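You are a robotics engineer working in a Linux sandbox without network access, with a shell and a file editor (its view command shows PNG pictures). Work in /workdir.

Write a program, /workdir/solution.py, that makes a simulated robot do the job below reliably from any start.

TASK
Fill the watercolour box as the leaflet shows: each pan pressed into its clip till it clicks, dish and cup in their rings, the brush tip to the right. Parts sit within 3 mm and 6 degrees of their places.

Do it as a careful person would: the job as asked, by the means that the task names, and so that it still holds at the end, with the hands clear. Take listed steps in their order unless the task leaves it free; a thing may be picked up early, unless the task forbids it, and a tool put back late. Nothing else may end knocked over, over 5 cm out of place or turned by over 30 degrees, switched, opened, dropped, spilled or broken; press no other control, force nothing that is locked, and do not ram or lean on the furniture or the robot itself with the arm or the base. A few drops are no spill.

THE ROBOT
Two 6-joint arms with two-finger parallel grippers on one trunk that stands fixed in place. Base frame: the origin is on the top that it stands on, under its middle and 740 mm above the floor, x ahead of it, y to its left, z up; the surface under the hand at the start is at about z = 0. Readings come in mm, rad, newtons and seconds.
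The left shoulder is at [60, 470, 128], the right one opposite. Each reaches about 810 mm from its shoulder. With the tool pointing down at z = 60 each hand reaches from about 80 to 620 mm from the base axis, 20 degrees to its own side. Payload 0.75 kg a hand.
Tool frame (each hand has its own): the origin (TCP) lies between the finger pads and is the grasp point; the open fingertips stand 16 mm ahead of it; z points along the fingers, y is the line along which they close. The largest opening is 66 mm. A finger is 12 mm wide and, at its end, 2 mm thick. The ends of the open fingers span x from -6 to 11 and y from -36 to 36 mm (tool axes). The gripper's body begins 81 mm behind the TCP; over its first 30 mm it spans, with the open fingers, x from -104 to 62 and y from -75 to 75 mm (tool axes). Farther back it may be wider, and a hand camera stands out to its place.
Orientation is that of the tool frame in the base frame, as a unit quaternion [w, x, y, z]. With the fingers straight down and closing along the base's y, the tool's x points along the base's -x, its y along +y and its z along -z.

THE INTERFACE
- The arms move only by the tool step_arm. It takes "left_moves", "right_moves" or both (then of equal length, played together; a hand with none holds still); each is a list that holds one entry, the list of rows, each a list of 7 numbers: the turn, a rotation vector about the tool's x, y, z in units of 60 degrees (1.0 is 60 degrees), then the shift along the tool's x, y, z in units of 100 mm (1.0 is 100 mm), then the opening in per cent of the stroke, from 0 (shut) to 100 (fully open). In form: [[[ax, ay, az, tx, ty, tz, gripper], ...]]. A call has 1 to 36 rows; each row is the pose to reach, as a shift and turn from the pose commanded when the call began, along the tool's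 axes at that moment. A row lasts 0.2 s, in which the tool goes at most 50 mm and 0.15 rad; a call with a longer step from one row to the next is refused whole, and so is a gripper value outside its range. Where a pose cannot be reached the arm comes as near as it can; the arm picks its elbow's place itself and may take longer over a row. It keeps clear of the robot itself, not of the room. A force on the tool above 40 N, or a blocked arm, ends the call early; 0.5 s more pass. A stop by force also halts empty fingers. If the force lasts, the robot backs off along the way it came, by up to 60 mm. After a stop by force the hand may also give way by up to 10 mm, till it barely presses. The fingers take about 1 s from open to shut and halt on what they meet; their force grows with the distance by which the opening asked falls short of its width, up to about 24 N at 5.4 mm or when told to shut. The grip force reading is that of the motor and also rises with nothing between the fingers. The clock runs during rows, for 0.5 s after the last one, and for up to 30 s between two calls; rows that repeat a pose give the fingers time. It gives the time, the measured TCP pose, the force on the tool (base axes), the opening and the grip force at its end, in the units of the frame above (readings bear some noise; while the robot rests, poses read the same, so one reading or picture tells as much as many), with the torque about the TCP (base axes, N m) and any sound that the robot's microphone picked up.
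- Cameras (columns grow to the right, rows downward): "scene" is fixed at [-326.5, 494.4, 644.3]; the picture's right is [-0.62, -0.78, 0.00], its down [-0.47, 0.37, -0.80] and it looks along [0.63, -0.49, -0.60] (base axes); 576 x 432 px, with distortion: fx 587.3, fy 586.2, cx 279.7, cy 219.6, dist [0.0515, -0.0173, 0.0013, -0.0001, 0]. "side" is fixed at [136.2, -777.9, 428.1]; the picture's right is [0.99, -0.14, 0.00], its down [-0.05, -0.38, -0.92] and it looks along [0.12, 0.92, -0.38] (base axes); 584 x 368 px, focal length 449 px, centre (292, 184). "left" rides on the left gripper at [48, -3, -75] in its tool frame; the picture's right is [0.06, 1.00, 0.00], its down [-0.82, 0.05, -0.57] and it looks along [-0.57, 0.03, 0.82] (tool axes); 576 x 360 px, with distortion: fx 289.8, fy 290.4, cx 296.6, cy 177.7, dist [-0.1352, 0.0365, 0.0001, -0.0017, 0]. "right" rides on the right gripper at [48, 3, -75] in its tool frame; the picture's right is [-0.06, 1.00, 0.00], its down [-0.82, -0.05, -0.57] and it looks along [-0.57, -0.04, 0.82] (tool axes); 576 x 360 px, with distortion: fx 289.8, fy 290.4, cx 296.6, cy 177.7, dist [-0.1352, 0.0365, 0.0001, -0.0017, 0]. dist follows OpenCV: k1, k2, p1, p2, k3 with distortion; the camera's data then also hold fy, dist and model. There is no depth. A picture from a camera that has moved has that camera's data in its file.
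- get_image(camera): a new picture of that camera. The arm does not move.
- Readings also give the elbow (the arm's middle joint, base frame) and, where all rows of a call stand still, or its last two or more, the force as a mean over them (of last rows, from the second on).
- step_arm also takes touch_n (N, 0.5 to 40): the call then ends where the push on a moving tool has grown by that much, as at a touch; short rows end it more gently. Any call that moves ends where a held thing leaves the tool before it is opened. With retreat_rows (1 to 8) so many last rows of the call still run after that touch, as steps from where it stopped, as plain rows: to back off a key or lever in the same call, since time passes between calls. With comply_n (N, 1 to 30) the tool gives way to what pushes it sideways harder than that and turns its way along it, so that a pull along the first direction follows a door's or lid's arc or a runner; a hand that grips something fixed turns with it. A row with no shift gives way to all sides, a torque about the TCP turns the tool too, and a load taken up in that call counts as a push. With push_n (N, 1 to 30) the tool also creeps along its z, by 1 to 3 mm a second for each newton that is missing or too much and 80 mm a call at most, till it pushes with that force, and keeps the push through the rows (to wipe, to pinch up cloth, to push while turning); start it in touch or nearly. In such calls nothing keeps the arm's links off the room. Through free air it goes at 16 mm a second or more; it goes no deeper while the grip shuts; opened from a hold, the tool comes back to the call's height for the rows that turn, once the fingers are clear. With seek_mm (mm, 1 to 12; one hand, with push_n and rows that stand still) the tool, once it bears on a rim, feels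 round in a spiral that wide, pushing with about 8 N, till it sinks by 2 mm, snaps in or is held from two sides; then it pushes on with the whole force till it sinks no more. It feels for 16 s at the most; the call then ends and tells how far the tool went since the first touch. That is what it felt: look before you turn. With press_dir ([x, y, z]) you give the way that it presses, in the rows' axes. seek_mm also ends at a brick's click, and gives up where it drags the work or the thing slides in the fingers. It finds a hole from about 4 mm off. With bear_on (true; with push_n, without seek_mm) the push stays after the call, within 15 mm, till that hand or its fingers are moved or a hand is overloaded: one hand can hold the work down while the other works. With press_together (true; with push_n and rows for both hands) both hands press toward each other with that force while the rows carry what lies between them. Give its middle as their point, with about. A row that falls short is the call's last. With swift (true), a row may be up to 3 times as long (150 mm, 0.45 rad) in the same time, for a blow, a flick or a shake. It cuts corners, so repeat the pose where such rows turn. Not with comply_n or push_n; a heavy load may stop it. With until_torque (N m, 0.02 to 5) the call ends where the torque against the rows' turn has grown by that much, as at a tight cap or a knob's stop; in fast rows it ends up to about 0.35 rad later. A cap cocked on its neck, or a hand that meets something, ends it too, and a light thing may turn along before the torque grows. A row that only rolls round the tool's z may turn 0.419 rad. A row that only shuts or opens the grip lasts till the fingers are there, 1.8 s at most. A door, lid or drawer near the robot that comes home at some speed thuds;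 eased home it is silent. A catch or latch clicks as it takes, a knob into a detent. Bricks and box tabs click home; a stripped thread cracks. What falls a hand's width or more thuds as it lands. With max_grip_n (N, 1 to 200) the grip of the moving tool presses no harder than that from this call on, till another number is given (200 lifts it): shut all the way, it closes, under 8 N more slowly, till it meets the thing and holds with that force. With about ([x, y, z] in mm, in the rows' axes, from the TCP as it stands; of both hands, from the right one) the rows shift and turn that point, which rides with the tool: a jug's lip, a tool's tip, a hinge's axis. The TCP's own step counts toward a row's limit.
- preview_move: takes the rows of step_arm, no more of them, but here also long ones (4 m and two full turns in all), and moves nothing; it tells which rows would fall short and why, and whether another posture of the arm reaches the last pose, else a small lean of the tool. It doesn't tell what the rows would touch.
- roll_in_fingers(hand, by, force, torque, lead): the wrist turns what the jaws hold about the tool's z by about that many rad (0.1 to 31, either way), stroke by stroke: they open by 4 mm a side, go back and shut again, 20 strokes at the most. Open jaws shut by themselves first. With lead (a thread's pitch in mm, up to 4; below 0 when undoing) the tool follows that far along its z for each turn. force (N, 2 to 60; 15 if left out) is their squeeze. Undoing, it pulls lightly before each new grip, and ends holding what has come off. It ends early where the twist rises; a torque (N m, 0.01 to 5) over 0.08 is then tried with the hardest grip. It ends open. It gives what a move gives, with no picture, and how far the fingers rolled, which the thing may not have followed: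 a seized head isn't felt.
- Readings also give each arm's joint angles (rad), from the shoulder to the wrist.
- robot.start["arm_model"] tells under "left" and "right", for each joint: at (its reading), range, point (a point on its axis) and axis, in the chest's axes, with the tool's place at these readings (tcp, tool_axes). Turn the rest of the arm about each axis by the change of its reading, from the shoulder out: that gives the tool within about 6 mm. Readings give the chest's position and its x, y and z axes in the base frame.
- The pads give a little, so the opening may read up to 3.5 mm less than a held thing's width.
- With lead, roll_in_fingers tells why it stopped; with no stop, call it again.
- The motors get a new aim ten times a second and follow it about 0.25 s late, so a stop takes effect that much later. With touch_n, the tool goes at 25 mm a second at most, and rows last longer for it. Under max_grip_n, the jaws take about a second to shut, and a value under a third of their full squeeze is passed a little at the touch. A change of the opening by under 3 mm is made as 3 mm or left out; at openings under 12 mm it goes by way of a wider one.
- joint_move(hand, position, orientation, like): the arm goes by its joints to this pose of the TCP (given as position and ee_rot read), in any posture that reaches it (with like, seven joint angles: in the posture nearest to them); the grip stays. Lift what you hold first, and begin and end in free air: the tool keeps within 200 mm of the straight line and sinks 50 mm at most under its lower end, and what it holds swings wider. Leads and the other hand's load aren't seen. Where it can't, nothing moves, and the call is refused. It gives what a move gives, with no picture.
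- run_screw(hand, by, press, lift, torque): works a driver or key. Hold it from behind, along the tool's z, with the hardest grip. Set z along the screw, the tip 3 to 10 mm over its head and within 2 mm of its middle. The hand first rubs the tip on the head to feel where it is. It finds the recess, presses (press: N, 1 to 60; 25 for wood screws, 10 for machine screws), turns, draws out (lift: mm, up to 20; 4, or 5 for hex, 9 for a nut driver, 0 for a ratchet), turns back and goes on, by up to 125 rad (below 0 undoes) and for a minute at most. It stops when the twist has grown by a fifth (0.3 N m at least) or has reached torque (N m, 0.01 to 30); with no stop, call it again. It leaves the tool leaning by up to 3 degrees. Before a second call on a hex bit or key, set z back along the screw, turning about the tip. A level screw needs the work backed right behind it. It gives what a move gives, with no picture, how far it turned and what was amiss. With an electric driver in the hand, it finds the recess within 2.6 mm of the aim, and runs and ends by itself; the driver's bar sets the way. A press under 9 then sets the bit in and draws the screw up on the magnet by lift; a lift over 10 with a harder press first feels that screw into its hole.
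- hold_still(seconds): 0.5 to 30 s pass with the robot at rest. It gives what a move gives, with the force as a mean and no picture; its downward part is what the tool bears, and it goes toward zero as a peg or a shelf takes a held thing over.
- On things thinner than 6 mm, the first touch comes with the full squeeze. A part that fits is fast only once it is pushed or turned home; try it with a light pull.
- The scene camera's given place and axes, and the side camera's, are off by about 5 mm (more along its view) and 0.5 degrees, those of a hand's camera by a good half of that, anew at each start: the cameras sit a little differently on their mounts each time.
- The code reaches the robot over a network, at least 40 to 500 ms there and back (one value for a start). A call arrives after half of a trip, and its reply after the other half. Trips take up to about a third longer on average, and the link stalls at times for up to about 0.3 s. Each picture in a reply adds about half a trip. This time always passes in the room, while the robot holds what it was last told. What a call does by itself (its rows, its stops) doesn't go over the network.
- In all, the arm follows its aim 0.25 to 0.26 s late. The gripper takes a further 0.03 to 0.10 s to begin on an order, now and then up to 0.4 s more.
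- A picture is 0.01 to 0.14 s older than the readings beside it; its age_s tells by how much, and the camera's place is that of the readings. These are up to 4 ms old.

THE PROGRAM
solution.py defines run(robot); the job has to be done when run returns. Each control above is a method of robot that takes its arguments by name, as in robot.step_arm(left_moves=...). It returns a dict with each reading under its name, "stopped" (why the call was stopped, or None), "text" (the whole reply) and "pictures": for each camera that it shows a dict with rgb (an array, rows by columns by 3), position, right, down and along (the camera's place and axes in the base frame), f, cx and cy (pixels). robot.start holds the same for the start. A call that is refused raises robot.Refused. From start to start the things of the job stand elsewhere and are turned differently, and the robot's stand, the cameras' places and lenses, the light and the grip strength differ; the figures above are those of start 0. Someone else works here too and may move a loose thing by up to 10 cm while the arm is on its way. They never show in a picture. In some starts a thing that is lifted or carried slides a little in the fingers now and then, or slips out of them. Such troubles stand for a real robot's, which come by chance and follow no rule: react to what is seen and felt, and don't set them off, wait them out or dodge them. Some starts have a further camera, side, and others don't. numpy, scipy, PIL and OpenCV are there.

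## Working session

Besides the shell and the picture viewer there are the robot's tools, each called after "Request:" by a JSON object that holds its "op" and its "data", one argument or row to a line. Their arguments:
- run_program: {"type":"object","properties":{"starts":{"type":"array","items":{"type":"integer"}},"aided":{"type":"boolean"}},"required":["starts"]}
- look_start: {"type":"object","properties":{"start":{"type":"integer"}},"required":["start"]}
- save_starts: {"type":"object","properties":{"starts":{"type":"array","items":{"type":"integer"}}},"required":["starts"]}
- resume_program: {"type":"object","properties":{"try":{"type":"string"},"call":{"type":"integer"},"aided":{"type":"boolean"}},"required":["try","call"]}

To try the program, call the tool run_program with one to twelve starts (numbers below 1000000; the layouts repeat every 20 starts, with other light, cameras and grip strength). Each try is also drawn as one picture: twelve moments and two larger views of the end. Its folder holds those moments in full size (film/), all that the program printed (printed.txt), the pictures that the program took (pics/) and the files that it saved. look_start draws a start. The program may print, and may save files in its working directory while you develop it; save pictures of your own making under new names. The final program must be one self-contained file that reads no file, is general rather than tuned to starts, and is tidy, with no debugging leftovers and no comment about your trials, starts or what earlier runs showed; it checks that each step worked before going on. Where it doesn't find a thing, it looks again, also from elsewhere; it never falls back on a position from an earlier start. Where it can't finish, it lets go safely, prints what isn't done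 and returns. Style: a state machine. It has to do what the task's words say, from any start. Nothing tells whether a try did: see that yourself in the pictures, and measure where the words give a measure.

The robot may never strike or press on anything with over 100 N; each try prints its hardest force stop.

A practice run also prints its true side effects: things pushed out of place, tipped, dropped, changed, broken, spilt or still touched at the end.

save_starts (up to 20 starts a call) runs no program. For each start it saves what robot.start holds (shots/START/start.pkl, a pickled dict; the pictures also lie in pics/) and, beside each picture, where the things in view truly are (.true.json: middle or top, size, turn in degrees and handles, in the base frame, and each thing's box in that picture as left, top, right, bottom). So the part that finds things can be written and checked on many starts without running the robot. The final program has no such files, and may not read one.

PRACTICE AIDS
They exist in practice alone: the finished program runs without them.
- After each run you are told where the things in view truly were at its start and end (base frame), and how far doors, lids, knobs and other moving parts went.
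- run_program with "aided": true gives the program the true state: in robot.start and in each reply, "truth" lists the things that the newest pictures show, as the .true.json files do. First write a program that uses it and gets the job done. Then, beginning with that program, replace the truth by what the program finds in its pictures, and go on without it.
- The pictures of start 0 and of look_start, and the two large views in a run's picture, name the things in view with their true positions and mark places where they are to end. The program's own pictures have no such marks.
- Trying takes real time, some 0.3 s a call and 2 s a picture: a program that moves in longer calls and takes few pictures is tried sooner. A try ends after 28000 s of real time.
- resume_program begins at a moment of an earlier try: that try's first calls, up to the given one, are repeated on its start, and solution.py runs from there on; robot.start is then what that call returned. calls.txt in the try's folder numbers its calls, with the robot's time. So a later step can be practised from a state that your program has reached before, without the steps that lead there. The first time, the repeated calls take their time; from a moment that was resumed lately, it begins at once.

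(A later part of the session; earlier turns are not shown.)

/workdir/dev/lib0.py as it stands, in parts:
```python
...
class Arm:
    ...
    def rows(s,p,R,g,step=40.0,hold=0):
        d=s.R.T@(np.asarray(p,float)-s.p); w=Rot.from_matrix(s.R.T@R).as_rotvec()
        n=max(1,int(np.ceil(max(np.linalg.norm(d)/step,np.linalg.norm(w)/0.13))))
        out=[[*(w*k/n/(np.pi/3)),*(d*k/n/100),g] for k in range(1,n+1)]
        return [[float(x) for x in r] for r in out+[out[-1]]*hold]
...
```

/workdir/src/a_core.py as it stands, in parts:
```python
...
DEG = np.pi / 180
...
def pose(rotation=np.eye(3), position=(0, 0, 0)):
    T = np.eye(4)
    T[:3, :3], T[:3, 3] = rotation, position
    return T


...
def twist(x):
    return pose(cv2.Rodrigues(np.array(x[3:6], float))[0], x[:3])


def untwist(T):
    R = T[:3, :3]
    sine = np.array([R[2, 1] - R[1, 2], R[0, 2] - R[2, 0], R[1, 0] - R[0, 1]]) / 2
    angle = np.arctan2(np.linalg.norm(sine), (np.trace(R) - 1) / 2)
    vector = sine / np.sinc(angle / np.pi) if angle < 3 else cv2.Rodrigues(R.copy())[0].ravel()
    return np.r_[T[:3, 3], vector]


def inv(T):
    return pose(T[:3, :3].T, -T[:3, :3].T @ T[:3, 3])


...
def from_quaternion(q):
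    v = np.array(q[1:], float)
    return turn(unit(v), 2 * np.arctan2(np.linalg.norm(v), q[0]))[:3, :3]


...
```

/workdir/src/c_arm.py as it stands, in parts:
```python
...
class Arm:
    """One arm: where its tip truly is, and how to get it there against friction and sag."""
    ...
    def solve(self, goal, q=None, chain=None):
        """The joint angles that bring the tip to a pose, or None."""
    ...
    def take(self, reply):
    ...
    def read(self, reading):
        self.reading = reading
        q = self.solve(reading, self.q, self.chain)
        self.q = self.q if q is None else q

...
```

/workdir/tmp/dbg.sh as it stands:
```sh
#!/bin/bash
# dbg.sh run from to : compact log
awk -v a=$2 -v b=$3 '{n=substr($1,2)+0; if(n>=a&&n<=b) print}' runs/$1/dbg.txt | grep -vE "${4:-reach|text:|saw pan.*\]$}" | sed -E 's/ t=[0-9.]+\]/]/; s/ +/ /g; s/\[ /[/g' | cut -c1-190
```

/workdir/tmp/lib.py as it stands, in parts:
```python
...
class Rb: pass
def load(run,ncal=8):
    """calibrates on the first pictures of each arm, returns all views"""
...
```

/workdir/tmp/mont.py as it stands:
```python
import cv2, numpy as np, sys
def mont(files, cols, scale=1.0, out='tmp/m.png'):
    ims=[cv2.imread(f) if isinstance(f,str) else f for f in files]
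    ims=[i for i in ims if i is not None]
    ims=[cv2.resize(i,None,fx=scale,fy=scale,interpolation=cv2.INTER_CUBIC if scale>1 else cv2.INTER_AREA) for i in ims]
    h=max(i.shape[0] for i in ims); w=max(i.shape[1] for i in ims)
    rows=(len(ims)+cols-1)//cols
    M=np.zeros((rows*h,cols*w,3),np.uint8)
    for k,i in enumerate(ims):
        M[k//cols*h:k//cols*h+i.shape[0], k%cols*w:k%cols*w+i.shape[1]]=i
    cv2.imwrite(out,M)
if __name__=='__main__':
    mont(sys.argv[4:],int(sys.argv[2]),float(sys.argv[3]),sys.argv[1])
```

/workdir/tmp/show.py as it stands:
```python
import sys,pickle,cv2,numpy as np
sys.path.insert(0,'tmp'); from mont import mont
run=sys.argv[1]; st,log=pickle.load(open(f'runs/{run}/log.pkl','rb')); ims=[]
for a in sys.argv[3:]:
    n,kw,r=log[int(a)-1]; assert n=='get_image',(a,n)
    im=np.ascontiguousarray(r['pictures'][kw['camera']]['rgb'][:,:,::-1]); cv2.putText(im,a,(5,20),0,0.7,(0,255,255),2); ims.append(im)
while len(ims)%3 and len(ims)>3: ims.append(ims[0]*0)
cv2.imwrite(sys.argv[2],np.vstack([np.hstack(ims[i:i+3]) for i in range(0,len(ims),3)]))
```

```bash
cd /workdir && cat > tmp/q2.py <<'EOF'
exec(open('tmp/lib.py').read())
np.set_printoptions(suppress=True,linewidth=220,precision=1)
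for run in sys.argv[1:]:
    st,log=pickle.load(open(f'runs/{run}/log.pkl','rb')); cmd={}; rec=[]
    for i,(name,kw,r) in enumerate(log):
        if isinstance(r,tuple): continue
        if name=='joint_move': cmd[kw['hand']]=pose(from_quaternion(kw['orientation']),kw['position'])
        if name=='step_arm':
            side=list(kw)[0].split('_')[0]; rows=np.array(kw[side+'_moves'][0]); x=rows[-1]
            cmd[side]=cmd[side]@twist(np.r_[x[3:6]*100,x[:3]*60*DEG]); R=pose(from_quaternion(r[side+'_ee_rot']),r[side+'_position'])
            if r['stopped']: cmd[side]=R
            rec.append((i+1,len(rows),x[6],R[:3,3]-cmd[side][:3,3],np.linalg.norm(untwist(inv(R)@cmd[side])[3:])*57.3,np.array(r[side+'_force']),R[:3,3],'OOR' if 'out of reach' in r['text'] else '',r.get('heard')))
    n=0
    for k,a in enumerate(rec):
        if a[1]==1 and 50<a[2]<60 and rec[k-1][2]==0:
            n+=1
            if n>7: break
            print(run)
            for b in rec[k-1:k+3]: print('   ',b[0],b[1],round(b[2]),b[3],round(b[4],1),b[5],b[6],b[7],b[8])
EOF
python3 tmp/q2.py 014_start6 014_start8; python3 -c "
import pickle
st,log=pickle.load(open('/workdir/runs/014_start8/log.pkl','rb')); print(log[72][2]['text'])"
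```

```text
014_start6
    74 4 0 [ 2.5 -5.2  7.7] 1.7 [-0.3 -1.7 11.2] [344.3   8.4  37.4]  None
    75 1 58 [-0.2 -4.2  6. ] 1.0 [-1.1  0.   9.9] [341.6   9.4  35.7]  None
    76 2 58 [ -4.    4.1 -25.5] 2.8 [ 0.7 -0.4 -3.3] [341.3   8.2  53.6]  None
    77 1 68 [ -3.3   3.3 -23. ] 2.5 [ 2.3 -4.5 -1.7] [342.    7.4  56.1]  None
014_start6
    95 4 0 [ 2.6 -5.6  7.3] 1.9 [ 1.  -2.2 10. ] [344.5 -16.5  37.1]  None
    96 1 58 [ 4.  -3.6  5.5] 1.7 [ 1.5 -3.4  8.7] [345.9 -14.5  35.3]  None
    97 2 58 [ -3.6   5.3 -26.3] 2.7 [ 1.  -0.3 -2.7] [345.1 -14.6  54.5]  None
    98 1 68 [ -3.4   5.7 -25.2] 3.0 [ 0.   0.7 -3.3] [345.3 -14.2  55.6]  None
014_start6
    116 4 0 [ 2.1 -5.7  8.6] 1.9 [ 0.1 -2.8 10.3] [344.3 -42.1  36.1]  None
    117 1 58 [-1.  -5.2  7.6] 1.1 [-0.4 -1.4 11.5] [341.2 -41.6  35.1]  None
    118 2 58 [ -2.4   4.7 -27.6] 3.3 [-0.1 -1.2 -3.3] [342.  -42.2  54.5]  None
    119 1 68 [ -0.1   2.9 -22.5] 2.3 [ 5.4 -7.1 -0.5] [344.3 -44.   59.6]  None
014_start6
    138 4 0 [ 1.8 -5.6  9.4] 1.8 [-0.7  1.2  9.9] [345.6 -70.3  35.5]  None
    139 1 58 [ 4.1 -4.2  8.6] 1.7 [ 1.3 -1.8  9.9] [347.9 -68.9  34.7]  None
    140 3 58 [ -2.7   5.7 -29.3] 3.1 [ 0.9 -1.2 -3.1] [347.4 -68.1  53.9]  None
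    141 1 68 [ -2.6   5.1 -27.7] 3.0 [ 0.3 -0.1 -2.5] [347.5 -68.7  55.5]  None
014_start6
    160 5 0 [ 2.2 -5.7  9.3] 1.7 [ 0.9 -2.8  8.1] [346.6 -87.4  34.4]  None
    161 1 58 [-1.9 -5.8  9.5] 1.2 [-0.5 -1.7 10.1] [342.5 -87.5  34.6]  None
    162 3 58 [ -3.4   5.4 -31.4] 3.3 [ 0.1 -1.  -3.4] [341.9 -87.4  53.2]  None
    163 1 68 [ -2.2   6.  -30.3] 3.3 [-0.1 -0.1 -2.7] [343.1 -86.8  54.3]  None
014_start6
    194 5 0 [ 2.3 -6.   8.4] 1.8 [ 2.  -2.6 12.9] [289.7   8.8  36.5]  None
    195 1 58 [-1.5 -6.1  8.6] 1.4 [-3.   1.4 12. ] [285.9   8.7  36.7]  None
    196 2 58 [ -5.3   3.8 -22.7] 2.7 [ 0.2 -1.7 -2.7] [286.6   7.   57.7]  None
    197 1 68 [ -4.6   3.9 -21.6] 2.8 [-0.1 -2.  -3.4] [287.3   7.1  58.8]  None
014_start6
    244 4 0 [ 2.9 -6.1  7.1] 1.8 [-0.6 -2.1  7.1] [288.7 -13.8  36.9]  None
    245 1 58 [ 0.3 -4.3  5.2] 1.0 [ 0.8 -3.2  9.1] [286.1 -12.   35. ]  None
    246 2 58 [ -1.4   5.4 -23. ] 3.0 [ 0.6 -0.4 -2.4] [286.9 -12.5  54.9]  None
    247 1 68 [ -1.2   4.8 -22. ] 2.6 [ 2.  -3.1 -2.3] [287.1 -13.1  55.9]  None
014_start8
    72 4 0 [ 3.4 -6.3  9.3] 1.9 [ 1.6 -4.  12.5] [340.7  52.2  38. ]  None
    73 1 58 [ 4.  -5.8  9.2] 1.9 [-0.8  1.9  0.2] [341.3  52.7  37.9] OOR None
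    74 1 69 [ 3.7 -6.2  9.3] 1.9 [0.3 0.6 0.9] [341.   52.3  38. ]  None
    75 3 69 [ -5.3   8.1 -21.7] 1.0 [-0.4  0.5 -2.9] [332.6  65.4  52. ]  None
clock: 140.4
left_position: [341.3, 52.7, 37.9]
left_ee_rot: [-0.126, -0.693, 0.699, -0.119]
left_force: [-0.8, 1.9, 0.2]
left_mean force: [-0.97, 1.09, 0.24]
left_ft_torque: [-0.05, 0.06, -0.02]
left_gripper_width: 37.8
left_grip_force: 0.1
left_joint angles: [0.888, 0.461, 0.0, 1.613, 0.311, 0.824, 2.265]
left_elbow: [178.0, 325.1, 370.1]
left hand out of reach, approached as far as the arm can: row 1 (row 1: the arm can't take that pose from this posture; short by 0.0 mm and 0.052 rad)
right_position: [245.4, -430.1, 215.3]
right_ee_rot: [-0.026, -0.018, 0.999, -0.023]
right_force: [0.0, 0.0, -1.2]
right_mean force: [-0.1, -0.11, 0.28]
right_ft_torque: [-0.01, 0.05, -0.05]
right_gripper_width: 66.0
right_grip_force: 0.0
right_joint angles: [0.246, -0.524, 0.0, 2.105, -0.033, 1.621, 0.209]
right_elbow: [-35.0, -493.9, 417.9]
left joints allow a turn about the tool's z of: [5.236, -0.698]
chest position: [0.1, -0.0, 128.1]
chest axes: [[1.0, 0.0, 0.0], [0.0, 1.0, 0.0], [0.0, 0.0, 1.0]]
```

```bash
cd /workdir && cat > tmp/q3.py <<'EOF'
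exec(open('tmp/lib.py').read())
np.set_printoptions(suppress=True,linewidth=220,precision=1)
rows_=[]
for run in sys.argv[1:]:
    st,log=pickle.load(open(f'runs/{run}/log.pkl','rb')); cmd={}; rec=[]
    for i,(name,kw,r) in enumerate(log):
        if isinstance(r,tuple): continue
        if name=='joint_move': cmd[kw['hand']]=pose(from_quaternion(kw['orientation']),kw['position'])
        if name=='step_arm':
            side=list(kw)[0].split('_')[0]; rows=np.array(kw[side+'_moves'][0]); x=rows[-1]
            cmd[side]=cmd[side]@twist(np.r_[x[3:6]*100,x[:3]*60*DEG]); R=pose(from_quaternion(r[side+'_ee_rot']),r[side+'_position'])
            if r['stopped']: cmd[side]=R
            rec.append((i+1,len(rows),x[6],R[:3,3]-cmd[side][:3,3],np.linalg.norm(untwist(inv(R)@cmd[side])[3:])*57.3,np.array(r[side+'_force']),R[:3,3],'OOR' if 'out of reach' in r['text'] else '',np.array(r[side+'_joint angles']),r.get('heard')))
    for k,a in enumerate(rec):
        if a[1]==1 and 50<a[2]<60 and rec[k-1][2]==0:
            b=rec[k-1]; print(run[-7:],a[0],'before',b[3],round(np.linalg.norm(b[3]),1),round(b[4],1),b[5][2],'after',a[6]-b[6],a[5][2],a[7],'q5,7',np.round(a[8][[4,5,6]]*100),a[9] or '')
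EOF
python3 tmp/q3.py 014_start18 014_start17 014_start4 | cut -c1-150
```

```text
start18 76 before [ 3.6 -6.3  7.9] 10.8 2.2 12.7 after [-2.5  3.2 -4. ] 10.1  q5,7 [ 23.  84. 235.] 
start18 99 before [ 2.8 -5.2  6.2] 8.6 1.8 9.5 after [-2.4  2.1 -2.5] 9.7  q5,7 [ 22.  86. 240.] 
start18 119 before [ 2.9 -5.8  8.4] 10.6 1.8 11.6 after [-2.8  1.7 -2.6] 10.2  q5,7 [ 22.  88. 245.] 
start18 136 before [-0.8  1.  -1.4] 1.9 0.6 2.5 after [ 0.   0.4 -0.5] 3.0  q5,7 [   6.  100. -194.] 
start18 167 before [ 1.9 -4.8  8.5] 9.9 1.7 10.3 after [ 2.4  1.8 -1. ] 9.5  q5,7 [ 17.  96. 252.] 
start18 194 before [ 2.4 -5.9  9. ] 11.0 2.2 11.8 after [2.  2.7 0.4] 10.2  q5,7 [ 18.  96. 255.] snap
start18 222 before [ 2.7 -5.5  7.5] 9.6 1.7 9.7 after [ 0.3 -0.7  0.1] -0.4 OOR q5,7 [ 19.  71. 250.] 
start18 341 before [0.8 1.8 3.7] 4.2 0.6 10.3 after [0.1 0.  0. ] -0.1  q5,7 [-13. 162. -37.] 
start18 366 before [1.1 2.2 4.4] 5.0 0.7 17.1 after [ 0.1 -0.3 -0.1] 0.6  q5,7 [-17. 176. -34.] 
start18 388 before [ 1.9 -5.5  6.3] 8.5 1.7 10.2 after [ 0.2 -0.2  0.1] -0.3 OOR q5,7 [ 15.  82. 260.] 
start17 72 before [1.7 1.  5.2] 5.5 0.5 15.6 after [-2.3 -0.5 -2.3] 13.8  q5,7 [-16. 150. -44.] 
start17 92 before [1.4 1.3 4.1] 4.6 0.6 15.2 after [-3.3 -0.6 -0.2] 11.6  q5,7 [-14. 156. -43.] 
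start17 117 before [ 3.  -6.   7.8] 10.3 1.9 9.5 after [ 0.6 -0.1  0. ] 0.3 OOR q5,7 [ 24.  71. 241.] 
start17 769 before [0.7 1.8 4.7] 5.1 0.4 11.9 after [-2.7 -0.1 -1.8] 8.6  q5,7 [-12. 145. -33.] 
start17 810 before [0.9 1.4 5.6] 5.9 0.3 15.4 after [-2.9 -0.2 -0.5] 12.4  q5,7 [-11. 149. -33.] 
start17 834 before [0.4 2.8 4.2] 5.1 0.7 13.6 after [-3.  -0.6 -0.5] 11.1  q5,7 [-10. 159. -31.] 
start17 858 before [ 2.  -5.3  8.6] 10.4 1.9 13.8 after [ 0.3 -0.6  0.3] 0.2 OOR q5,7 [ 19.  67. 260.] 
start17 922 before [ 2.6 -6.3  9.3] 11.6 2.0 12.8 after [ 0.5 -0.7  0.8] 0.3 OOR q5,7 [ 16.  72. 265.] snap
start17 1074 before [ 2.2 -5.3  7.7] 9.6 1.7 10.8 after [0.8 0.  0.1] 0.1 OOR q5,7 [ 21.  71. 244.] 
start17 1136 before [1.9 1.4 4.9] 5.4 0.7 15.1 after [-3.5  0.1 -1. ] 15.3  q5,7 [-11. 163. -47.] 
start17 1170 before [2.3 1.  6.3] 6.8 0.8 15.5 after [ 2.3 -0.4 -0.7] 12.6  q5,7 [-14. 158. -47.] 
start17 1195 before [2.3 0.9 7.1] 7.5 0.8 16.6 after [ 1.9 -0.1 -1.7] 13.0  q5,7 [-15. 163. -45.] 
start17 1214 before [-0.5  1.4  0. ] 1.5 0.7 6.5 after [ 0.8 -0.8 -1.7] 2.1  q5,7 [   8.   92. -226.] 
_start4 73 before [ 3.4 -6.   7.8] 10.4 1.9 12.6 after [ 1.8  1.1 -1.6] 10.3  q5,7 [ 36.  62. 238.] 
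_start4 161 before [1.6 1.9 5.2] 5.8 0.7 16.7 after [ 1.7 -0.9 -3.8] 11.4  q5,7 [ -4. 154. -35.] 
_start4 182 before [1.7 1.2 5.5] 5.9 0.5 12.6 after [ 2.7 -0.3 -1.7] 13.1  q5,7 [ -3. 157. -35.] 
_start4 209 before [1.3 1.8 4.4] 4.9 0.6 15.0 after [-3.9 -0.1  0.4] 12.4  q5,7 [ -1. 168. -35.] 
_start4 233 before [ 1.7 -6.8  8.6] 11.1 1.9 10.6 after [ 2.1  1.9 -1.6] 7.5  q5,7 [ 23.  76. 259.] 
_start4 253 before [ 1.5 -6.2  6.8] 9.3 1.5 15.4 after [ 3.3  0.7 -0.5] 11.7  q5,7 [ 13.  77. 274.] 
_start4 275 before [1.4 2.  5.8] 6.3 0.7 17.0 after [ 3.  -0.1 -1.1] 13.8  q5,7 [ -3. 167. -24.] 
_start4 310 before [1.5 1.  5.8] 6.0 0.5 14.5 after [ 3.7  0.  -0.3] 13.2  q5,7 [  1. 156. -25.] 
_start4 333 before [1.5 1.2 5.4] 5.7 0.7 14.6 after [4.3 0.  0. ] 15.4  q5,7 [  0. 165. -25.] 
_start4 357 before [1.3 1.8 4. ] 4.6 0.7 14.9 after [-2.3 -0.6 -3.4] 7.7  q5,7 [  1. 179. -26.] 
```

```bash
cd /workdir && cat > tmp/q4.py <<'EOF'
exec(open('tmp/lib.py').read())
np.set_printoptions(suppress=True,linewidth=220,precision=1)
run=sys.argv[1]; st,log=pickle.load(open(f'runs/{run}/log.pkl','rb')); cmd={}; r0=Rb(); r0.start=st; arm=Arm(r0,'left')
rngs=[tuple(map(int,a.split('-'))) for a in sys.argv[2:]]
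for i,(name,kw,r) in enumerate(log):
    if isinstance(r,tuple): continue
    if name=='joint_move': cmd[kw['hand']]=pose(from_quaternion(kw['orientation']),kw['position'])
    if name=='step_arm':
        side=list(kw)[0].split('_')[0]; rows=np.array(kw[side+'_moves'][0]); x=rows[-1]
        cmd[side]=cmd[side]@twist(np.r_[x[3:6]*100,x[:3]*60*DEG]); R=pose(from_quaternion(r[side+'_ee_rot']),r[side+'_position'])
        if r['stopped']: cmd[side]=R
        if any(a<=i+1<=b for a,b in rngs) and side=='left':
            arm.take(r); qa=arm.solve(cmd[side],arm.q,arm.chain)
            print(i+1,len(rows),round(x[6]),R[:3,3],R[:3,3]-cmd[side][:3,3],'dq',(arm.q-qa)*1000,'F',r[side+'_force'],r[side+'_ft_torque'],r['left_gripper_width'],r['clock'],'OOR' if 'out of reach' in r['text'] else '')
EOF
python3 tmp/q4.py 014_start18 74-84 338-352 363-372 386-392; python3 tmp/q4.py 014_start8 70-77
```

```text
74 4 0 [336.8  51.8  38.4] [  9.1 -14.9  22.7] dq [  1.  -27.1 -26.1  15.5 -28.4   6.2] F [3.9, -6.4, 17.5] [-0.39, -0.07, 0.16] 28.7 132.2 
75 4 0 [336.6  51.9  38.4] [ 3.6 -6.3  7.9] dq [ -0.4  -9.3  -6.9  12.2 -19.7  -1. ] F [5.3, -5.8, 12.7] [0.06, 0.15, 0.01] 28.7 133.6 
76 1 58 [334.1  55.1  34.4] [ 1.1 -3.1  3.9] dq [  2.6  -6.4  -0.8   0.6 -12.    0.1] F [1.5, -2.6, 10.1] [-0.06, -0.18, -0.03] 38.6 134.6 
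77 2 58 [333.9  56.3  51.2] [ -3.9   6.2 -21.6] dq [-0.6 32.2 17.4 -2.1 -1.5  1.6] F [1.0, -0.9, -2.4] [-0.05, -0.08, -0.06] 38.6 135.6 
78 1 68 [333.6  56.5  51.4] [ -4.2   6.4 -21.4] dq [-0.5 32.  16.5 -2.2  1.7  0.7] F [0.1, 0.2, -2.1] [-0.06, -0.05, -0.03] 44.6 136.4 
80 9 100 [165.6 186.   99.3] [ 0.2  1.4 -5.5] dq [-2.9 15.8  2.9  1.6 -0.7 -1.9] F [1.1, -4.0, 0.3] [0.01, 0.04, -0.01] 65.7 139.2 
82 9 68 [185.1 225.4  62.9] [-2.5  1.  -4. ] dq [ 8.8  9.3  4.7 -6.5 -3.6  7.7] F [1.3, -2.7, 1.0] [0.08, 0.05, -0.01] 44.6 142.5 
84 2 68 [183.4 228.1  43. ] [-2.5  0.5 -0.9] dq [5.3 0.9 2.8 0.2 2.7 1. ] F [-0.9, -1.1, 1.9] [0.07, 0.02, 0.01] 44.6 144.7 
338 4 0 [278.4  49.   38.9] [0.5 1.6 0.2] dq [-0.5  1.9 -2.  -4.2  8.5  3.9] F [0.9, -1.9, 9.8] [0.14, 0.01, 0.01] 28.7 516.9 
339 4 0 [278.4  49.2  37.8] [1.6 1.8 9.8] dq [ -0.  -14.5  -5.7 -11.2  21.    2.4] F [-2.8, 7.4, 16.9] [0.12, -0.23, -0.06] 28.7 518.3 
340 4 0 [278.4  49.2  37.8] [0.8 1.8 3.7] dq [ 0.1 -4.  -3.4 -7.8 14.   1.9] F [-1.9, 4.8, 10.3] [0.03, -0.25, -0.01] 28.7 519.8 
341 1 58 [278.5  49.2  37.8] [0.9 1.8 3.7] dq [-0.  -3.8 -3.7 -7.9 14.2  1.7] F [1.1, -1.7, -0.1] [0.02, 0.03, 0.01] 38.0 521.2 
342 2 58 [278.2  49.5  57. ] [ -5.1   3.9 -21.5] dq [ 5.5 34.2 20.4  2.2 -7.1  4.4] F [0.6, -1.6, -2.3] [-0.09, -0.03, 0.05] 38.0 522.2 
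343 1 68 [278.6  48.9  58.1] [ -4.7   3.3 -20.4] dq [ 5.6 34.6 15.6  1.4 -4.5  4.1] F [1.1, -0.4, -3.6] [-0.07, -0.02, 0.05] 44.9 523.2 
345 18 58 [267.7 320.7  62.8] [-1.1  0.3 -6.4] dq [ 4.5 22.9  1.1 -4.7 -5.4 -8.3] F [2.2, -2.9, -0.6] [0.0, 0.04, -0.1] 38.0 528.4 
346 2 58 [262.9 334.7  49.8] [-1.8 -1.2 -1.1] dq [ 9.1  1.8  2.7 -1.9 -2.1 10.6] F [0.2, -0.1, 2.3] [0.05, 0.03, -0.04] 38.0 529.4 
348 2 58 [263.5 335.2  32.9] [-1.5 -1.6 -0.6] dq [10.6  1.3  0.5 -3.1 -1.   8.6] F [0.7, 0.2, 1.8] [0.05, 0.09, 0.03] 38.0 531.4 
349 3 58 [264.3 335.8  23.8] [-0.3 -0.9  2.4] dq [ 2.1 -6.3 -2.6  1.   8.2  1.8] F [-1.5, 2.3, 15.0] [-0.26, 0.01, 0.01] 37.3 532.7 
350 1 58 [264.4 336.5  23.4] [1.2 0.6 2.9] dq [-9.3 -4.8 -5.2  5.2 12.4 -9. ] F [-1.9, 3.4, 15.2] [-0.41, -0.04, -0.04] 37.3 533.5 
351 1 58 [264.4 336.6  23.3] [1.2 0.7 2.8] dq [-9.7 -4.7 -5.   5.1 12.  -9.4] F [-2.1, 5.1, 14.5] [-0.39, -0.03, -0.03] 37.3 534.4 
352 1 58 [264.4 336.6  23.2] [1.2 0.7 2.7] dq [-9.7 -4.4 -4.9  5.2 11.7 -9.6] F [-2.1, 4.7, 15.7] [-0.38, -0.06, -0.02] 37.3 535.2 
363 4 0 [278.   19.9  40.7] [0.7 2.  1. ] dq [ 0.   3.6 -6.6 -7.8 15.2  1.3] F [-0.5, 0.3, 9.9] [0.15, 0.03, -0.01] 28.7 551.1 
364 4 0 [277.9  19.7  39.6] [ 1.7  2.2 11.2] dq [ -0.3 -18.   -2.1 -12.5  19.3   3. ] F [0.9, 0.1, 20.5] [0.45, 0.08, 0.1] 28.7 552.5 
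365 4 0 [278.   19.7  39.6] [1.1 2.2 4.4] dq [-0.3 -4.7 -3.3 -8.9 15.   1.7] F [0.5, -2.8, 17.1] [0.3, 0.17, -0.01] 28.7 553.9 
366 1 58 [278.1  19.4  39.5] [1.2 1.9 4.3] dq [-0.  -4.8 -3.  -9.6 13.1  2.2] F [0.9, -3.1, 0.6] [0.01, 0.08, 0.02] 38.0 555.7 
367 2 58 [277.8  20.9  60.2] [ -2.2   5.5 -21.3] dq [ 0.1 33.7 18.8 -0.2  0.2  0.6] F [1.0, -0.7, -2.6] [-0.08, -0.02, 0.08] 38.0 556.7 
368 1 58 [277.7  20.8  61. ] [ -2.3   5.4 -20.5] dq [ 0.3 33.5 16.4 -0.2  2.8  0.4] F [0.7, -1.1, -2.9] [-0.1, -0.06, 0.02] 38.0 557.5 
370 16 68 [324.5 212.8  63.9] [-1.3 -1.2 -3.4] dq [ 4.5  8.4  1.7 -1.3 -5.4 -2.4] F [0.3, -0.1, 1.8] [0.0, 0.04, 0.01] 44.9 562.3 
372 2 68 [322.8 214.9  44.3] [-2.3 -0.2 -4.7] dq [ 4.6 10.   4.3 -0.1 -4.7 -1.7] F [-0.3, -0.1, 2.0] [0.01, 0.0, 0.04] 44.9 565.1 
386 4 0 [276.7  11.   37.2] [  6.2 -15.1  21.4] dq [  1.6 -24.9 -24.9   8.2 -27.1   2.3] F [2.4, -4.9, 16.8] [-0.43, -0.03, -0.03] 28.7 589.0 
387 4 0 [276.7  11.1  37.2] [ 1.9 -5.5  6.3] dq [ -1.6  -6.1  -7.2  13.5 -13.3  -6. ] F [1.4, -2.7, 10.2] [-0.12, 0.08, 0.11] 28.7 590.4 
388 1 58 [276.9  10.9  37.3] [ 2.1 -5.7  6.4] dq [ -1.5  -6.4  -6.8  12.9 -15.4  -5.7] F [1.3, -1.0, -0.3] [0.07, 0.0, 0.01] 38.0 592.7 OOR
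389 1 70 [277.1  10.6  37.3] [ 2.3 -6.   6.4] dq [ -1.6  -5.4  -8.6  12.8 -14.7  -5.7] F [0.7, -2.0, 0.2] [0.1, 0.01, -0.02] 45.9 593.7 
390 3 70 [270.7  22.6  54.5] [ -4.4   7.4 -21.4] dq [ -2.2  -0.1  79.8  18.7 -83.9 -20.7] F [0.5, -0.2, -3.6] [-0.04, -0.01, -0.01] 45.9 594.9 
392 16 100 [271.9  20.5 133.2] [  1.    3.3 -10.1] dq [-3.2 12.4 13.5 -4.3 -0.7  2.8] F [-3.1, 6.6, -0.8] [-0.06, 0.0, 0.08] 65.7 599.8 
70 4 0 [340.9  51.8  39.1] [ 2.3 -4.1  5.3] dq [  0.3  -3.4 -10.4   6.2  -3.9   1.3] F [1.7, -1.5, 9.3] [-0.16, -0.05, 0.1] 28.8 136.3 
71 4 0 [340.8  52.2  38. ] [  6.4 -10.5  16.8] dq [ -0.6 -20.4 -16.9  19.8 -20.7  -3.4] F [3.1, -5.3, 16.5] [-0.11, -0.05, 0.16] 28.8 137.7 
72 4 0 [340.7  52.2  38. ] [ 3.4 -6.3  9.3] dq [  0.3  -9.6 -11.8  11.2 -10.1   3.8] F [1.6, -4.0, 12.5] [-0.11, -0.03, 0.09] 28.8 139.1 
73 1 58 [341.3  52.7  37.9] [ 4.  -5.8  9.2] dq [  0.1  -9.6 -12.1   6.3 -10.1   5.2] F [-0.8, 1.9, 0.2] [-0.05, 0.06, -0.02] 37.8 140.4 OOR
74 1 69 [341.   52.3  38. ] [ 3.7 -6.2  9.3] dq [ -0.3  -9.3 -12.3  11.3  -9.7   3.2] F [0.3, 0.6, 0.9] [0.06, 0.02, -0.01] 45.8 141.4 
75 3 69 [332.6  65.4  52. ] [ -5.3   8.1 -21.7] dq [ -5.   -4.7  91.5  32.1 -94.6 -37.2] F [-0.4, 0.5, -2.9] [-0.04, -0.03, 0.0] 45.8 142.5 
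77 15 100 [331.5  62.8 128.6] [ -0.7   3.4 -11.9] dq [-2.4 14.  17.8 -1.4 -2.7  4.3] F [-4.1, 4.8, -2.2] [-0.03, -0.03, 0.05] 65.8 147.1 
```

```bash
cd /workdir && for r in 15 5 13 17 18 4; do echo "== $r"; grep -nE "TROUBLE|pop|left the tool|REFUSED" runs/014_start$r/dbg.txt | sed -E 's/^[0-9]+://; s/ t=[0-9.]+//' | cut -c1-90 | head -14; done
```

```text
== 15
[255]   text: heard: pop
[532] TROUBLE no free way leads there
[632] TROUBLE it does not go into its place
[695] TROUBLE it does not go into its place
[758] TROUBLE it does not go into its place
[812] TROUBLE the left arm fell short
[871] TROUBLE it does not go into its place
[897] TROUBLE the left arm fell short
[941] TROUBLE the left arm fell short
[987] TROUBLE the left arm fell short
[1015] TROUBLE the left arm fell short
[1088] TROUBLE it does not go into its place
[1156] TROUBLE the fingers closed wrongly on it
[1168] TROUBLE the left arm fell short
== 5
[91] TROUBLE it does not go into its place
[242] TROUBLE the left arm fell short
[266] TROUBLE the left arm fell short
[304] TROUBLE the left arm fell short
[338] TROUBLE the left arm fell short
[369] TROUBLE the left arm fell short
[400] TROUBLE the left arm fell short
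[462] TROUBLE the left arm fell short
[479] TROUBLE the left arm fell short
[508] TROUBLE the left arm fell short
[534] TROUBLE the left arm fell short
[1074]   text: heard: pop
[1341] TROUBLE the left arm fell short
== 13
[766] TROUBLE the left arm was stopped: stopped in row 2 (left hand): the force on the too
[779] TROUBLE the left arm fell short
[811] TROUBLE no free way leads there
[1137]   text: heard: pop
[1148] TROUBLE the left arm fell short
[1150] TROUBLE the left arm had to keep clear of the robot
[1152] TROUBLE the left arm had to keep clear of the robot
[1154] TROUBLE the left arm had to keep clear of the robot
[1156] TROUBLE the left arm had to keep clear of the robot
[1158] TROUBLE the left arm had to keep clear of the robot
[1160] TROUBLE the left arm had to keep clear of the robot
[1162] TROUBLE the left arm had to keep clear of the robot
[1164] TROUBLE the left arm had to keep clear of the robot
[1166] TROUBLE the left arm had to keep clear of the robot
== 17
[117] TROUBLE the left arm had to keep clear of the robot
[139] TROUBLE no free way leads there
[156] TROUBLE the fingers closed wrongly on it
[858] TROUBLE the left arm had to keep clear of the robot
[922] TROUBLE the left arm had to keep clear of the robot
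[950] TROUBLE the fingers closed wrongly on it
[1065]   text: heard: pop
[1074] TROUBLE the left arm had to keep clear of the robot
[1104]   text: heard: pop
[1104] TROUBLE the left arm was stopped: stopped in row 4 (left hand): the force on the to
[1183]   text: heard: pop
[1816]   text: stopped in row 8 (left hand): the held thing left the tool; the commanded p
[1816] TROUBLE the left arm was stopped: stopped in row 8 (left hand): the held thing left
== 18
[222] TROUBLE the left arm had to keep clear of the robot
[237]   text: heard: pop
[269] TROUBLE it does not go into its place
[309] TROUBLE the left arm was stopped: stopped in row 4 (left hand): the force on the too
[388] TROUBLE the left arm had to keep clear of the robot
== 4
[110] TROUBLE the left arm fell short
```

```bash
cd /workdir && tmp/dbg.sh 014_start15 52 135 "reach|saw pan.*\]$| cal |press |== (press|release|grip|insert|carry|check|approach|choose)" | head -70
```

```text
[54] board [320.86 -43.35 0. 0. 0. 0. ] leaflet [515.65 -31.35 0. 0. 0. 1.5 ] box [295.86 -43.35 0. 0. 0. -0.06]
[54] saw pan [338.38 333.3 9.35 89.94 4.08 4.08] 1.0 None
[54] saw pan [340.36 333.58 9.4 -89.94 -4.02 4.02] 0.9 None
[54] saw pan [340.86 334.22 9.49 -89.93 -4.29 4.29] 0.87 None
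[54] saw pan [340.58 334.84 9.48 -89.93 -4.34 4.34] 0.99 None
[54] == plan_grip yellow
[54] plan left [288.61 173.63 17.84 0. 0. 3.18] pick [0.02 -0.34 -0.94] hold [-0.86 0. 2.36 -116.41 116.41 -20.53] 45.0 [44. 82. 22.1 0. 0. 0. ] True
[56] hover [-0.62 0.32 -0.88 0.12 0. -0.34]
[60] grip 29.0 [0.47 -0.82 2.39]
[63] held [-0.66 0.02 -1.09 0.17 2.35 -0.16] 0.95 127
[63] box [0.15 0.5 0.35 -0.13 -0.07 -0.03] 0.7 188
[65] held [-0.53 0.01 -1.41 -0.07 2.16 -0.42] 1.0 133
[65] box [-0.2 -0.08 -0.35 -0. 0.04 0.07] 0.71 157
[65] off [0.14 1.24 8.53]
[70] down [0.13 -1.2 0.48] [-0.18 0.09 10.02]
[71] text: heard: snap
[76] box [-0.98 -1.1 -0.07 0.08 -0.08 0.06] 0.78 201
[76] home yellow [0.02 0.13 -0.22 -0.38 -0.15 -0.41] 0.99 191
[76] == plan_grip orange
[76] plan left [202.63 219.21 17.83 0. 0. 92.72] pick [-0.34 -0.02 -0.94] hold [-0.86 0. 2.36 -116.41 116.41 -20.53] 45.0 [44. 56. 22.1 0. 0. 0. ] True
[78] hover [-0.1 0.49 -0.54 0.04 -0. -0.12]
[82] grip 29.0 [0.61 -1.13 -0.74]
[85] held [0.1 0.08 0.77 -0.01 1.3 -0.13] 0.82 114
[85] box [0.17 -0.35 0.24 0.09 -0.24 0.03] 0.76 224
[88] held [0.1 0.05 0.7 0.14 0.46 -0.03] 1.0 140
[88] box [-0.07 0.23 -0.49 0.02 0.06 0.05] 0.7 170
[88] off [0.95 -1.04 9.18]
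[92] down [-0.12 0.44 1.16] [0.65 -0.44 9.59]
[93] text: heard: snap
[98] box [-0.68 0.55 0.03 0.1 0.05 0.19] 0.83 225
[98] home orange [0.12 0.35 -0.1 -0.05 -0.48 -0.35] 1.0 172
[98] == plan_grip red
[98] plan left [376.55 106.41 17.65 0. -0. 175.38] pick [-0.03 -0.34 -0.94] hold [-0.86 0. 2.36 -116.41 116.41 -20.53] 45.0 [44. 30. 22.1 0. 0. 0. ] True
[100] saw pan [237.03 106.47 18.03 0. -0. 5.23] 0.98 None
[100] hover [-0.16 0.29 -0.23 -0.07 -0. 0.19]
[103] grip 29.0 [-1.77 1.16 2.89]
[106] held [0.68 0.02 -0.68 -0.13 1.64 -0.07] 0.85 117
[106] box [0.2 -0.33 0.01 0.04 -0.21 -0.01] 0.81 239
[108] held [0.89 0.02 -1.21 0.01 0.92 0.03] 1.0 138
[108] box [-0.11 -0.08 -0.06 0.06 0.12 0.02] 0.78 195
[108] off [0.07 -0.64 10.29]
[110] down [-0.16 0.07 0.5 ] [-0.66 1.62 7.12]
[112] text: heard: snap
[117] box [-1.66 0.54 -0.02 -0.04 0.11 0.23] 0.78 255
[117] home red [-0.07 0.38 -0.28 0.03 0.19 0.31] 1.0 192
[117] == plan_grip pink
[117] plan left [236.21 105.97 17.61 0. -0. 4.55] pick [-0.03 0.34 -0.94] hold [-0.86 0. 2.36 -116.41 116.41 -20.53] 45.0 [44. 4. 22.1 0. 0. 0. ] True
[120] hover [-0.22 -1.13 -0.63 0.21 0. -0.58]
[123] grip 29.0 [0.46 -1.02 3.09]
[127] held [0.21 0.04 -0.21 -0.03 1.36 -0.03] 0.8 111
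[127] box [0.06 -0.33 -0.27 0.01 -0.12 -0.01] 0.76 246
[129] held [0.26 0.05 -0.33 0.04 1.53 0.1 ] 1.0 138
[129] box [-0.16 0.23 0.09 0.12 0.14 0.02] 0.74 197
[129] off [-0.7 0.85 8.08]
[132] down [0.33 0.66 1.08] [1.36 -2.68 8.76]
[133] text: heard: snap
```

```bash
cd /workdir && tmp/dbg.sh 014_start15 135 300 "reach|saw pan.*\]$| cal |press |== (press|release|grip|insert|carry|check|approach|choose)|held|  box|off|snap|down" | head -50;  tmp/dbg.sh 014_start15 222 250 "reach|text" | head -50
```

```text
[138] home pink [-0.08 0.41 0.09 -0.36 0.93 0.09] 1.0 192
[138] == examine violet
[141] saw pan [340.76 334.71 10.72 -89.94 -3.92 3.92] 0.98 None
[141] == plan_grip violet
[141] plan left [340.76 334.71 10.72 -89.94 -3.92 3.92] pick [0.06 -0.64 -0.77] hold [0. 0. 1. -97.53 -97.53 45.48] 45.0 [341.18 271.47 19.31 4.26 -3.27 -74.96] False
[144] saw pan [340.82 335.06 11.18 -89.94 -4.21 4.21] 0.97 None
[144] tri [340.7 335.35 13.6 -89.93 -4.22 4.22]
[144] hover [1.36 0.01 -2.62 0.25 -0. -0.3 ]
[147] grip 29.0 [-0.3 0.98 2.27]
[158] saw pan [306.53 105.83 17.76 0.01 180.01 -0. ] 0.98 None
[158] == plan_grip violet
[158] plan left [338.64 273.27 18.1 0. 0. 103.95] pick [-0.33 -0.08 -0.94] hold [-0.86 0. 2.36 -116.41 116.41 -20.53] 45.0 [44. -22. 22.1 0. 0. 0. ] True
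[160] hover [0.16 0.48 -0.49 -0.02 0. 0.05]
[163] grip 29.0 [0.42 -0.27 2.48]
[178] home violet [-0.03 0.55 -0.09 0.15 1.03 0.09] 1.0 192
[178] == plan_grip blue
[178] plan left [440.18 164.25 17.73 -0. 0. 108.57] pick [0.32 0.11 -0.94] hold [-0.86 0. 2.36 -116.41 116.41 -20.53] 45.0 [-12. 82. 22.1 0. 0. 0. ] True
[181] hover [-1.13 -1.5 -0.74 -0.07 -0. 0.2 ]
[184] grip 29.0 [-0.92 0.12 2.62]
[200] home blue [-2.07 0.32 -0.95 0.2 -1.36 -0.34] 1.0 192
[200] == examine teal
[203] saw pan [305.91 104.4 17.64 0.32 180.01 0. ] 0.99 None
[203] == plan_grip teal
[203] plan left [226.93 332.48 5.59 0. 0. 98.47] pick [-0.34 -0.05 -0.94] hold [-0.86 0. 2.36 -116.41 116.41 -20.53] 38.0 [-12. 56. 22.1 0. 0. 0. ] True
[205] hover [0.8 -0.04 -0.47 -0.05 0. 0.14]
[209] grip 29.0 [-0.2 0.25 -0.98]
[225] home teal [-1.93 0.29 -0.63 -0.23 -0.45 0.12] 1.0 192
[225] == plan_grip green
[225] plan left [289.23 240.51 18.36 0. -0. 126.89] pick [-0.27 -0.21 -0.94] hold [-0.86 0. 2.36 -116.41 116.41 -20.53] 45.0 [-12. 30. 22.1 0. 0. 0. ] True
[227] hover [-0.16 -0.14 -0.36 0.02 0. -0.06]
[230] grip 29.0 [0.78 -0.34 3.15]
[245] home green [-0.12 0.38 -0.1 0.04 0.98 0.16] 1.0 192
[245] == examine brown
[248] saw pan [283.03 -45.22 25.77 180.01 -1.3 0. ] 0.71 None
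[248] == plan_grip brown
[248] plan left [335.55 8.84 25. -0. 0. 1.05] pick [0. -0.09 -1. ] hold [0. -0. 1. -124.73 -124.73 5.45] 45.0 [425.92 -1.41 18.5 -0. 0. 45. ] False
[250] tri [335.21 14.41 21.84 0. -0. 0.03]
[250] hover [5.83 -0.24 2.66 0.09 0. 1.01]
[253] grip 29.0 [-0.29 -1.45 3.18]
[255] text: heard: pop
[261] == plan_grip brown
[261] plan left [305.91 104.4 17.64 0.32 180.01 0. ] pick [0.71 -0. -0.71] hold [0. 0. 1. 68.89 0. -166.31] 34.0 [299.18 124.47 27.5 11.78 -89.45 11.78] False
[264] saw pan [304.82 106.12 17.81 0.15 180.01 0. ] 1.0 None
[264] tri [305.72 105.73 19.32 0.64 180.01 0. ]
[264] hover [1.05 -1.33 -1.33 -0.14 0. 0.14]
[267] grip 17.8 [-0.06 -1.45 2.23]
[276] saw pan [299.49 123.42 27.12 -119.37 -15.56 -119.37] 1.0 None
[276] == examine brown
[279] saw pan [299.58 123.47 27.94 -119.47 -15.38 -119.47] 0.9 None
[279] == plan_grip brown
[222] == check teal
[225] box [0.11 0.05 0.18 -0.01 0.09 -0.17] 0.79 173
[225] home teal [-1.93 0.29 -0.63 -0.23 -0.45 0.12] 1.0 192
[225] == choose teal
[225] == plan_grip green
[225] plan left [289.23 240.51 18.36 0. -0. 126.89] pick [-0.27 -0.21 -0.94] hold [-0.86 0. 2.36 -116.41 116.41 -20.53] 45.0 [-12. 30. 22.1 0. 0. 0. ] True
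[225] == approach green
[227] saw pan [289.53 240.56 18.64 -0. 0. 126.96] 1.0 [56.18 131.85 42.1 ]
[227] hover [-0.16 -0.14 -0.36 0.02 0. -0.06]
[227] == grip green
[230] grip 29.0 [0.78 -0.34 3.15]
[231] == carry green
[233] held [-0.03 0.04 -0.42 -0.03 0.93 -0.08] 0.99 135
[233] box [-0.84 -0.01 -0.1 0.09 0.37 -0.17] 0.8 184
[233] == insert green
[236] held [0.02 0.05 -0.57 -0.1 0.81 -0.25] 1.0 137
[236] box [-0.15 0.44 -0.09 0. -0.13 0.02] 0.85 173
[236] off [-0.44 -0.38 7.92]
[238] down [0.9 -0.32 0.93] [1.83 -3.39 9.23]
[238] == press green
[239] press 16 [280.18 -11.83 24.73] [0.2 -1.42 14.08]
[240] press 22 [279.82 -11.61 23.71] [1.86 -3.62 17.34]
[240] == release green
[242] == check green
[245] box [-0.09 0.13 0.19 0.03 -0.13 0.05] 0.86 217
[245] home green [-0.12 0.38 -0.1 0.04 0.98 0.16] 1.0 192
[245] == choose green
[245] == examine brown
[248] saw pan [335.55 8.84 25. -0. 0. 1.05] 0.62 [229.04 137.08 71.97]
[248] saw pan [283.03 -45.22 25.77 180.01 -1.3 0. ] 0.71 None
[248] == choose brown
[248] == plan_grip brown
[248] plan left [335.55 8.84 25. -0. 0. 1.05] pick [0. -0.09 -1. ] hold [0. -0. 1. -124.73 -124.73 5.45] 45.0 [425.92 -1.41 18.5 -0. 0. 45. ] False
[248] == approach brown
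[250] saw pan [334.84 14.9 22.49 -0. -0. -0.07] 0.84 [231.89 129.13 51.08]
[250] tri [335.21 14.41 21.84 0. -0. 0.03]
[250] hover [5.83 -0.24 2.66 0.09 0. 1.01]
[250] == grip brown
```

```bash
cd /workdir && grep -E "^\[(54|56|78|100|120|141|144|158|160|181|203|205|227|248) " runs/014_start15/dbg.txt | grep "saw" | sed -E 's/ t=[0-9.]+\]/]/; s/ +/ /g; s/\[ /[/g' | cut -c1-120; python3 tmp/show.py 014_start15 tmp/a.png 50 158 160 203 227 248
```

```text
[54] saw pan [201.66 218.64 17.69 0. 0. 92.56] 1.0 [235.66 123.75 30.28]
[54] saw pan [224.89 330.79 5.56 -0. -0. 98.51] 0.99 [45.61 160.96 156.69]
[54] saw pan [287.69 238.43 17.69 -0. 0. 127.04] 0.96 [70.22 146.44 53.15]
[54] saw pan [234.95 156.13 17.7 0. -0. -2.77] 0.85 [134.41 71.65 37.3 ]
[54] saw pan [286.95 171.92 17.75 0. -0. 3.08] 0.83 [242. 210.42 36.55]
[54] saw pan [374.56 103.98 17.72 -0. -0. 174.81] 0.81 [224.51 56.31 47.45]
[54] saw pan [338.38 333.3 9.35 89.94 4.08 4.08] 1.0 None
[54] saw pan [202.63 219.21 17.83 0. 0. 92.72] 0.99 [213.73 114.3 35.71]
[54] saw pan [289.01 239.07 17.72 0. 0. 127.14] 0.94 [58.41 132.7 43.13]
[54] saw pan [287.95 172.74 18.11 -0. 0. 3.08] 0.93 [220.12 192.29 43.25]
[54] saw pan [225.8 332. 5.82 -0. 0. 98.36] 0.93 [21.98 135.38 133.08]
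[54] saw pan [439.64 163.59 17.86 -0. 0. 108.72] 0.98 [64.38 75.95 159.39]
[54] saw pan [340.36 333.58 9.4 -89.94 -4.02 4.02] 0.9 None
[54] saw pan [289.57 239.88 17.94 0. 0. 126.96] 1.0 [56.19 122.45 42.9 ]
[54] saw pan [226.56 332.11 5.81 0. 0. 98.39] 1.0 [23.62 137.3 133.55]
[54] saw pan [236.21 105.97 17.61 0. -0. 4.55] 1.0 [193.99 115.51 139.36]
[54] saw pan [236.41 157.96 17.92 0. -0. 177.88] 0.96 [127.05 77.62 52.44]
[54] saw pan [306.45 105.62 17.77 0. 0. 0.32] 0.99 [77.6 68.28 63.86]
[54] saw pan [288.61 173.63 17.84 0. 0. 3.18] 0.94 [202.49 176.5 46.71]
[54] saw pan [440.18 164.25 17.73 -0. 0. 108.57] 0.97 [50.47 68.4 153.04]
[54] saw pan [340.86 334.22 9.49 -89.93 -4.29 4.29] 0.87 None
[54] saw pan [376.55 106.41 17.65 0. -0. 175.38] 0.98 [206.66 71.6 64.82]
[54] saw pan [340.58 334.84 9.48 -89.93 -4.34 4.34] 0.99 None
[56] saw pan [288.24 174.5 18.46 0. 0. 3.54] 1.0 [224.02 193.02 29.7 ]
[56] saw pan [236.35 158.54 18.34 0. 0. 178.17] 0.99 [135.35 71.96 37.13]
[56] saw pan [289.23 240.51 18.36 0. -0. 126.89] 1.0 [44.44 122.53 32.36]
[78] saw pan [202.89 219.71 18.31 -0. -0. 92.84] 1.0 [213.81 104.97 20.01]
[78] saw pan [288.99 239.73 18.24 0. 0. 126.84] 0.98 [46.18 129.82 31.91]
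[100] saw pan [376.28 106.66 17.81 -0. -0. 175.18] 1.0 [209.05 43.19 37.19]
[100] saw pan [237.03 106.47 18.03 0. -0. 5.23] 0.98 None
[120] saw pan [235.12 105.46 18.13 0. 0. 5.17] 1.0 [223.07 114.36 149.7 ]
[141] saw pan [340.76 334.71 10.72 -89.94 -3.92 3.92] 0.98 None
[141] saw pan [226.93 332.48 5.59 0. 0. 98.47] 0.91 [83.87 163.9 158.95]
[141] saw pan [289.84 240.8 17.67 0. 0. 127.13] 0.81 [93.56 146.15 75.55]
[144] saw pan [340.82 335.06 11.18 -89.94 -4.21 4.21] 0.97 None
[158] saw pan [338.64 273.27 18.1 0. 0. 103.95] 0.97 [112.35 49.6 130.19]
[158] saw pan [306.53 105.83 17.76 0.01 180.01 -0. ] 0.98 None
[158] saw pan [288.87 240.08 18.15 -0. -0. 127.55] 0.89 [66.78 132.42 51.71]
[160] saw pan [338.54 273.74 18.61 0. 0. 103.9 ] 1.0 [117.98 52.26 137.55]
[181] saw pan [438.45 165.25 18.03 0. -0. 108.36] 1.0 [36.16 55.12 144.42]
[203] saw pan [305.91 104.4 17.64 0.32 180.01 0. ] 0.99 None
[203] saw pan [334. 45.18 26.01 -0. 0. 1.79] 0.85 [226.35 199.66 83.04]
[203] saw pan [235.99 157.58 17.96 -0. 0. -1.9 ] 0.99 [125.35 70.72 41.37]
[203] saw pan [334.53 19.3 25.68 -0. 0. 1.27] 0.74 [224.45 140.55 81.13]
[203] saw pan [278.92 43.37 25.25 0. -0. -2.17] 0.7 [78.49 87.29 162.59]
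[205] saw pan [226.35 332.36 6.31 0. 0. 98.32] 1.0 [29.62 143.99 141.43]
[227] saw pan [289.53 240.56 18.64 -0. 0. 126.96] 1.0 [56.18 131.85 42.1 ]
[248] saw pan [335.55 8.84 25. -0. 0. 1.05] 0.62 [229.04 137.08 71.97]
[248] saw pan [283.03 -45.22 25.77 180.01 -1.3 0. ] 0.71 None
```

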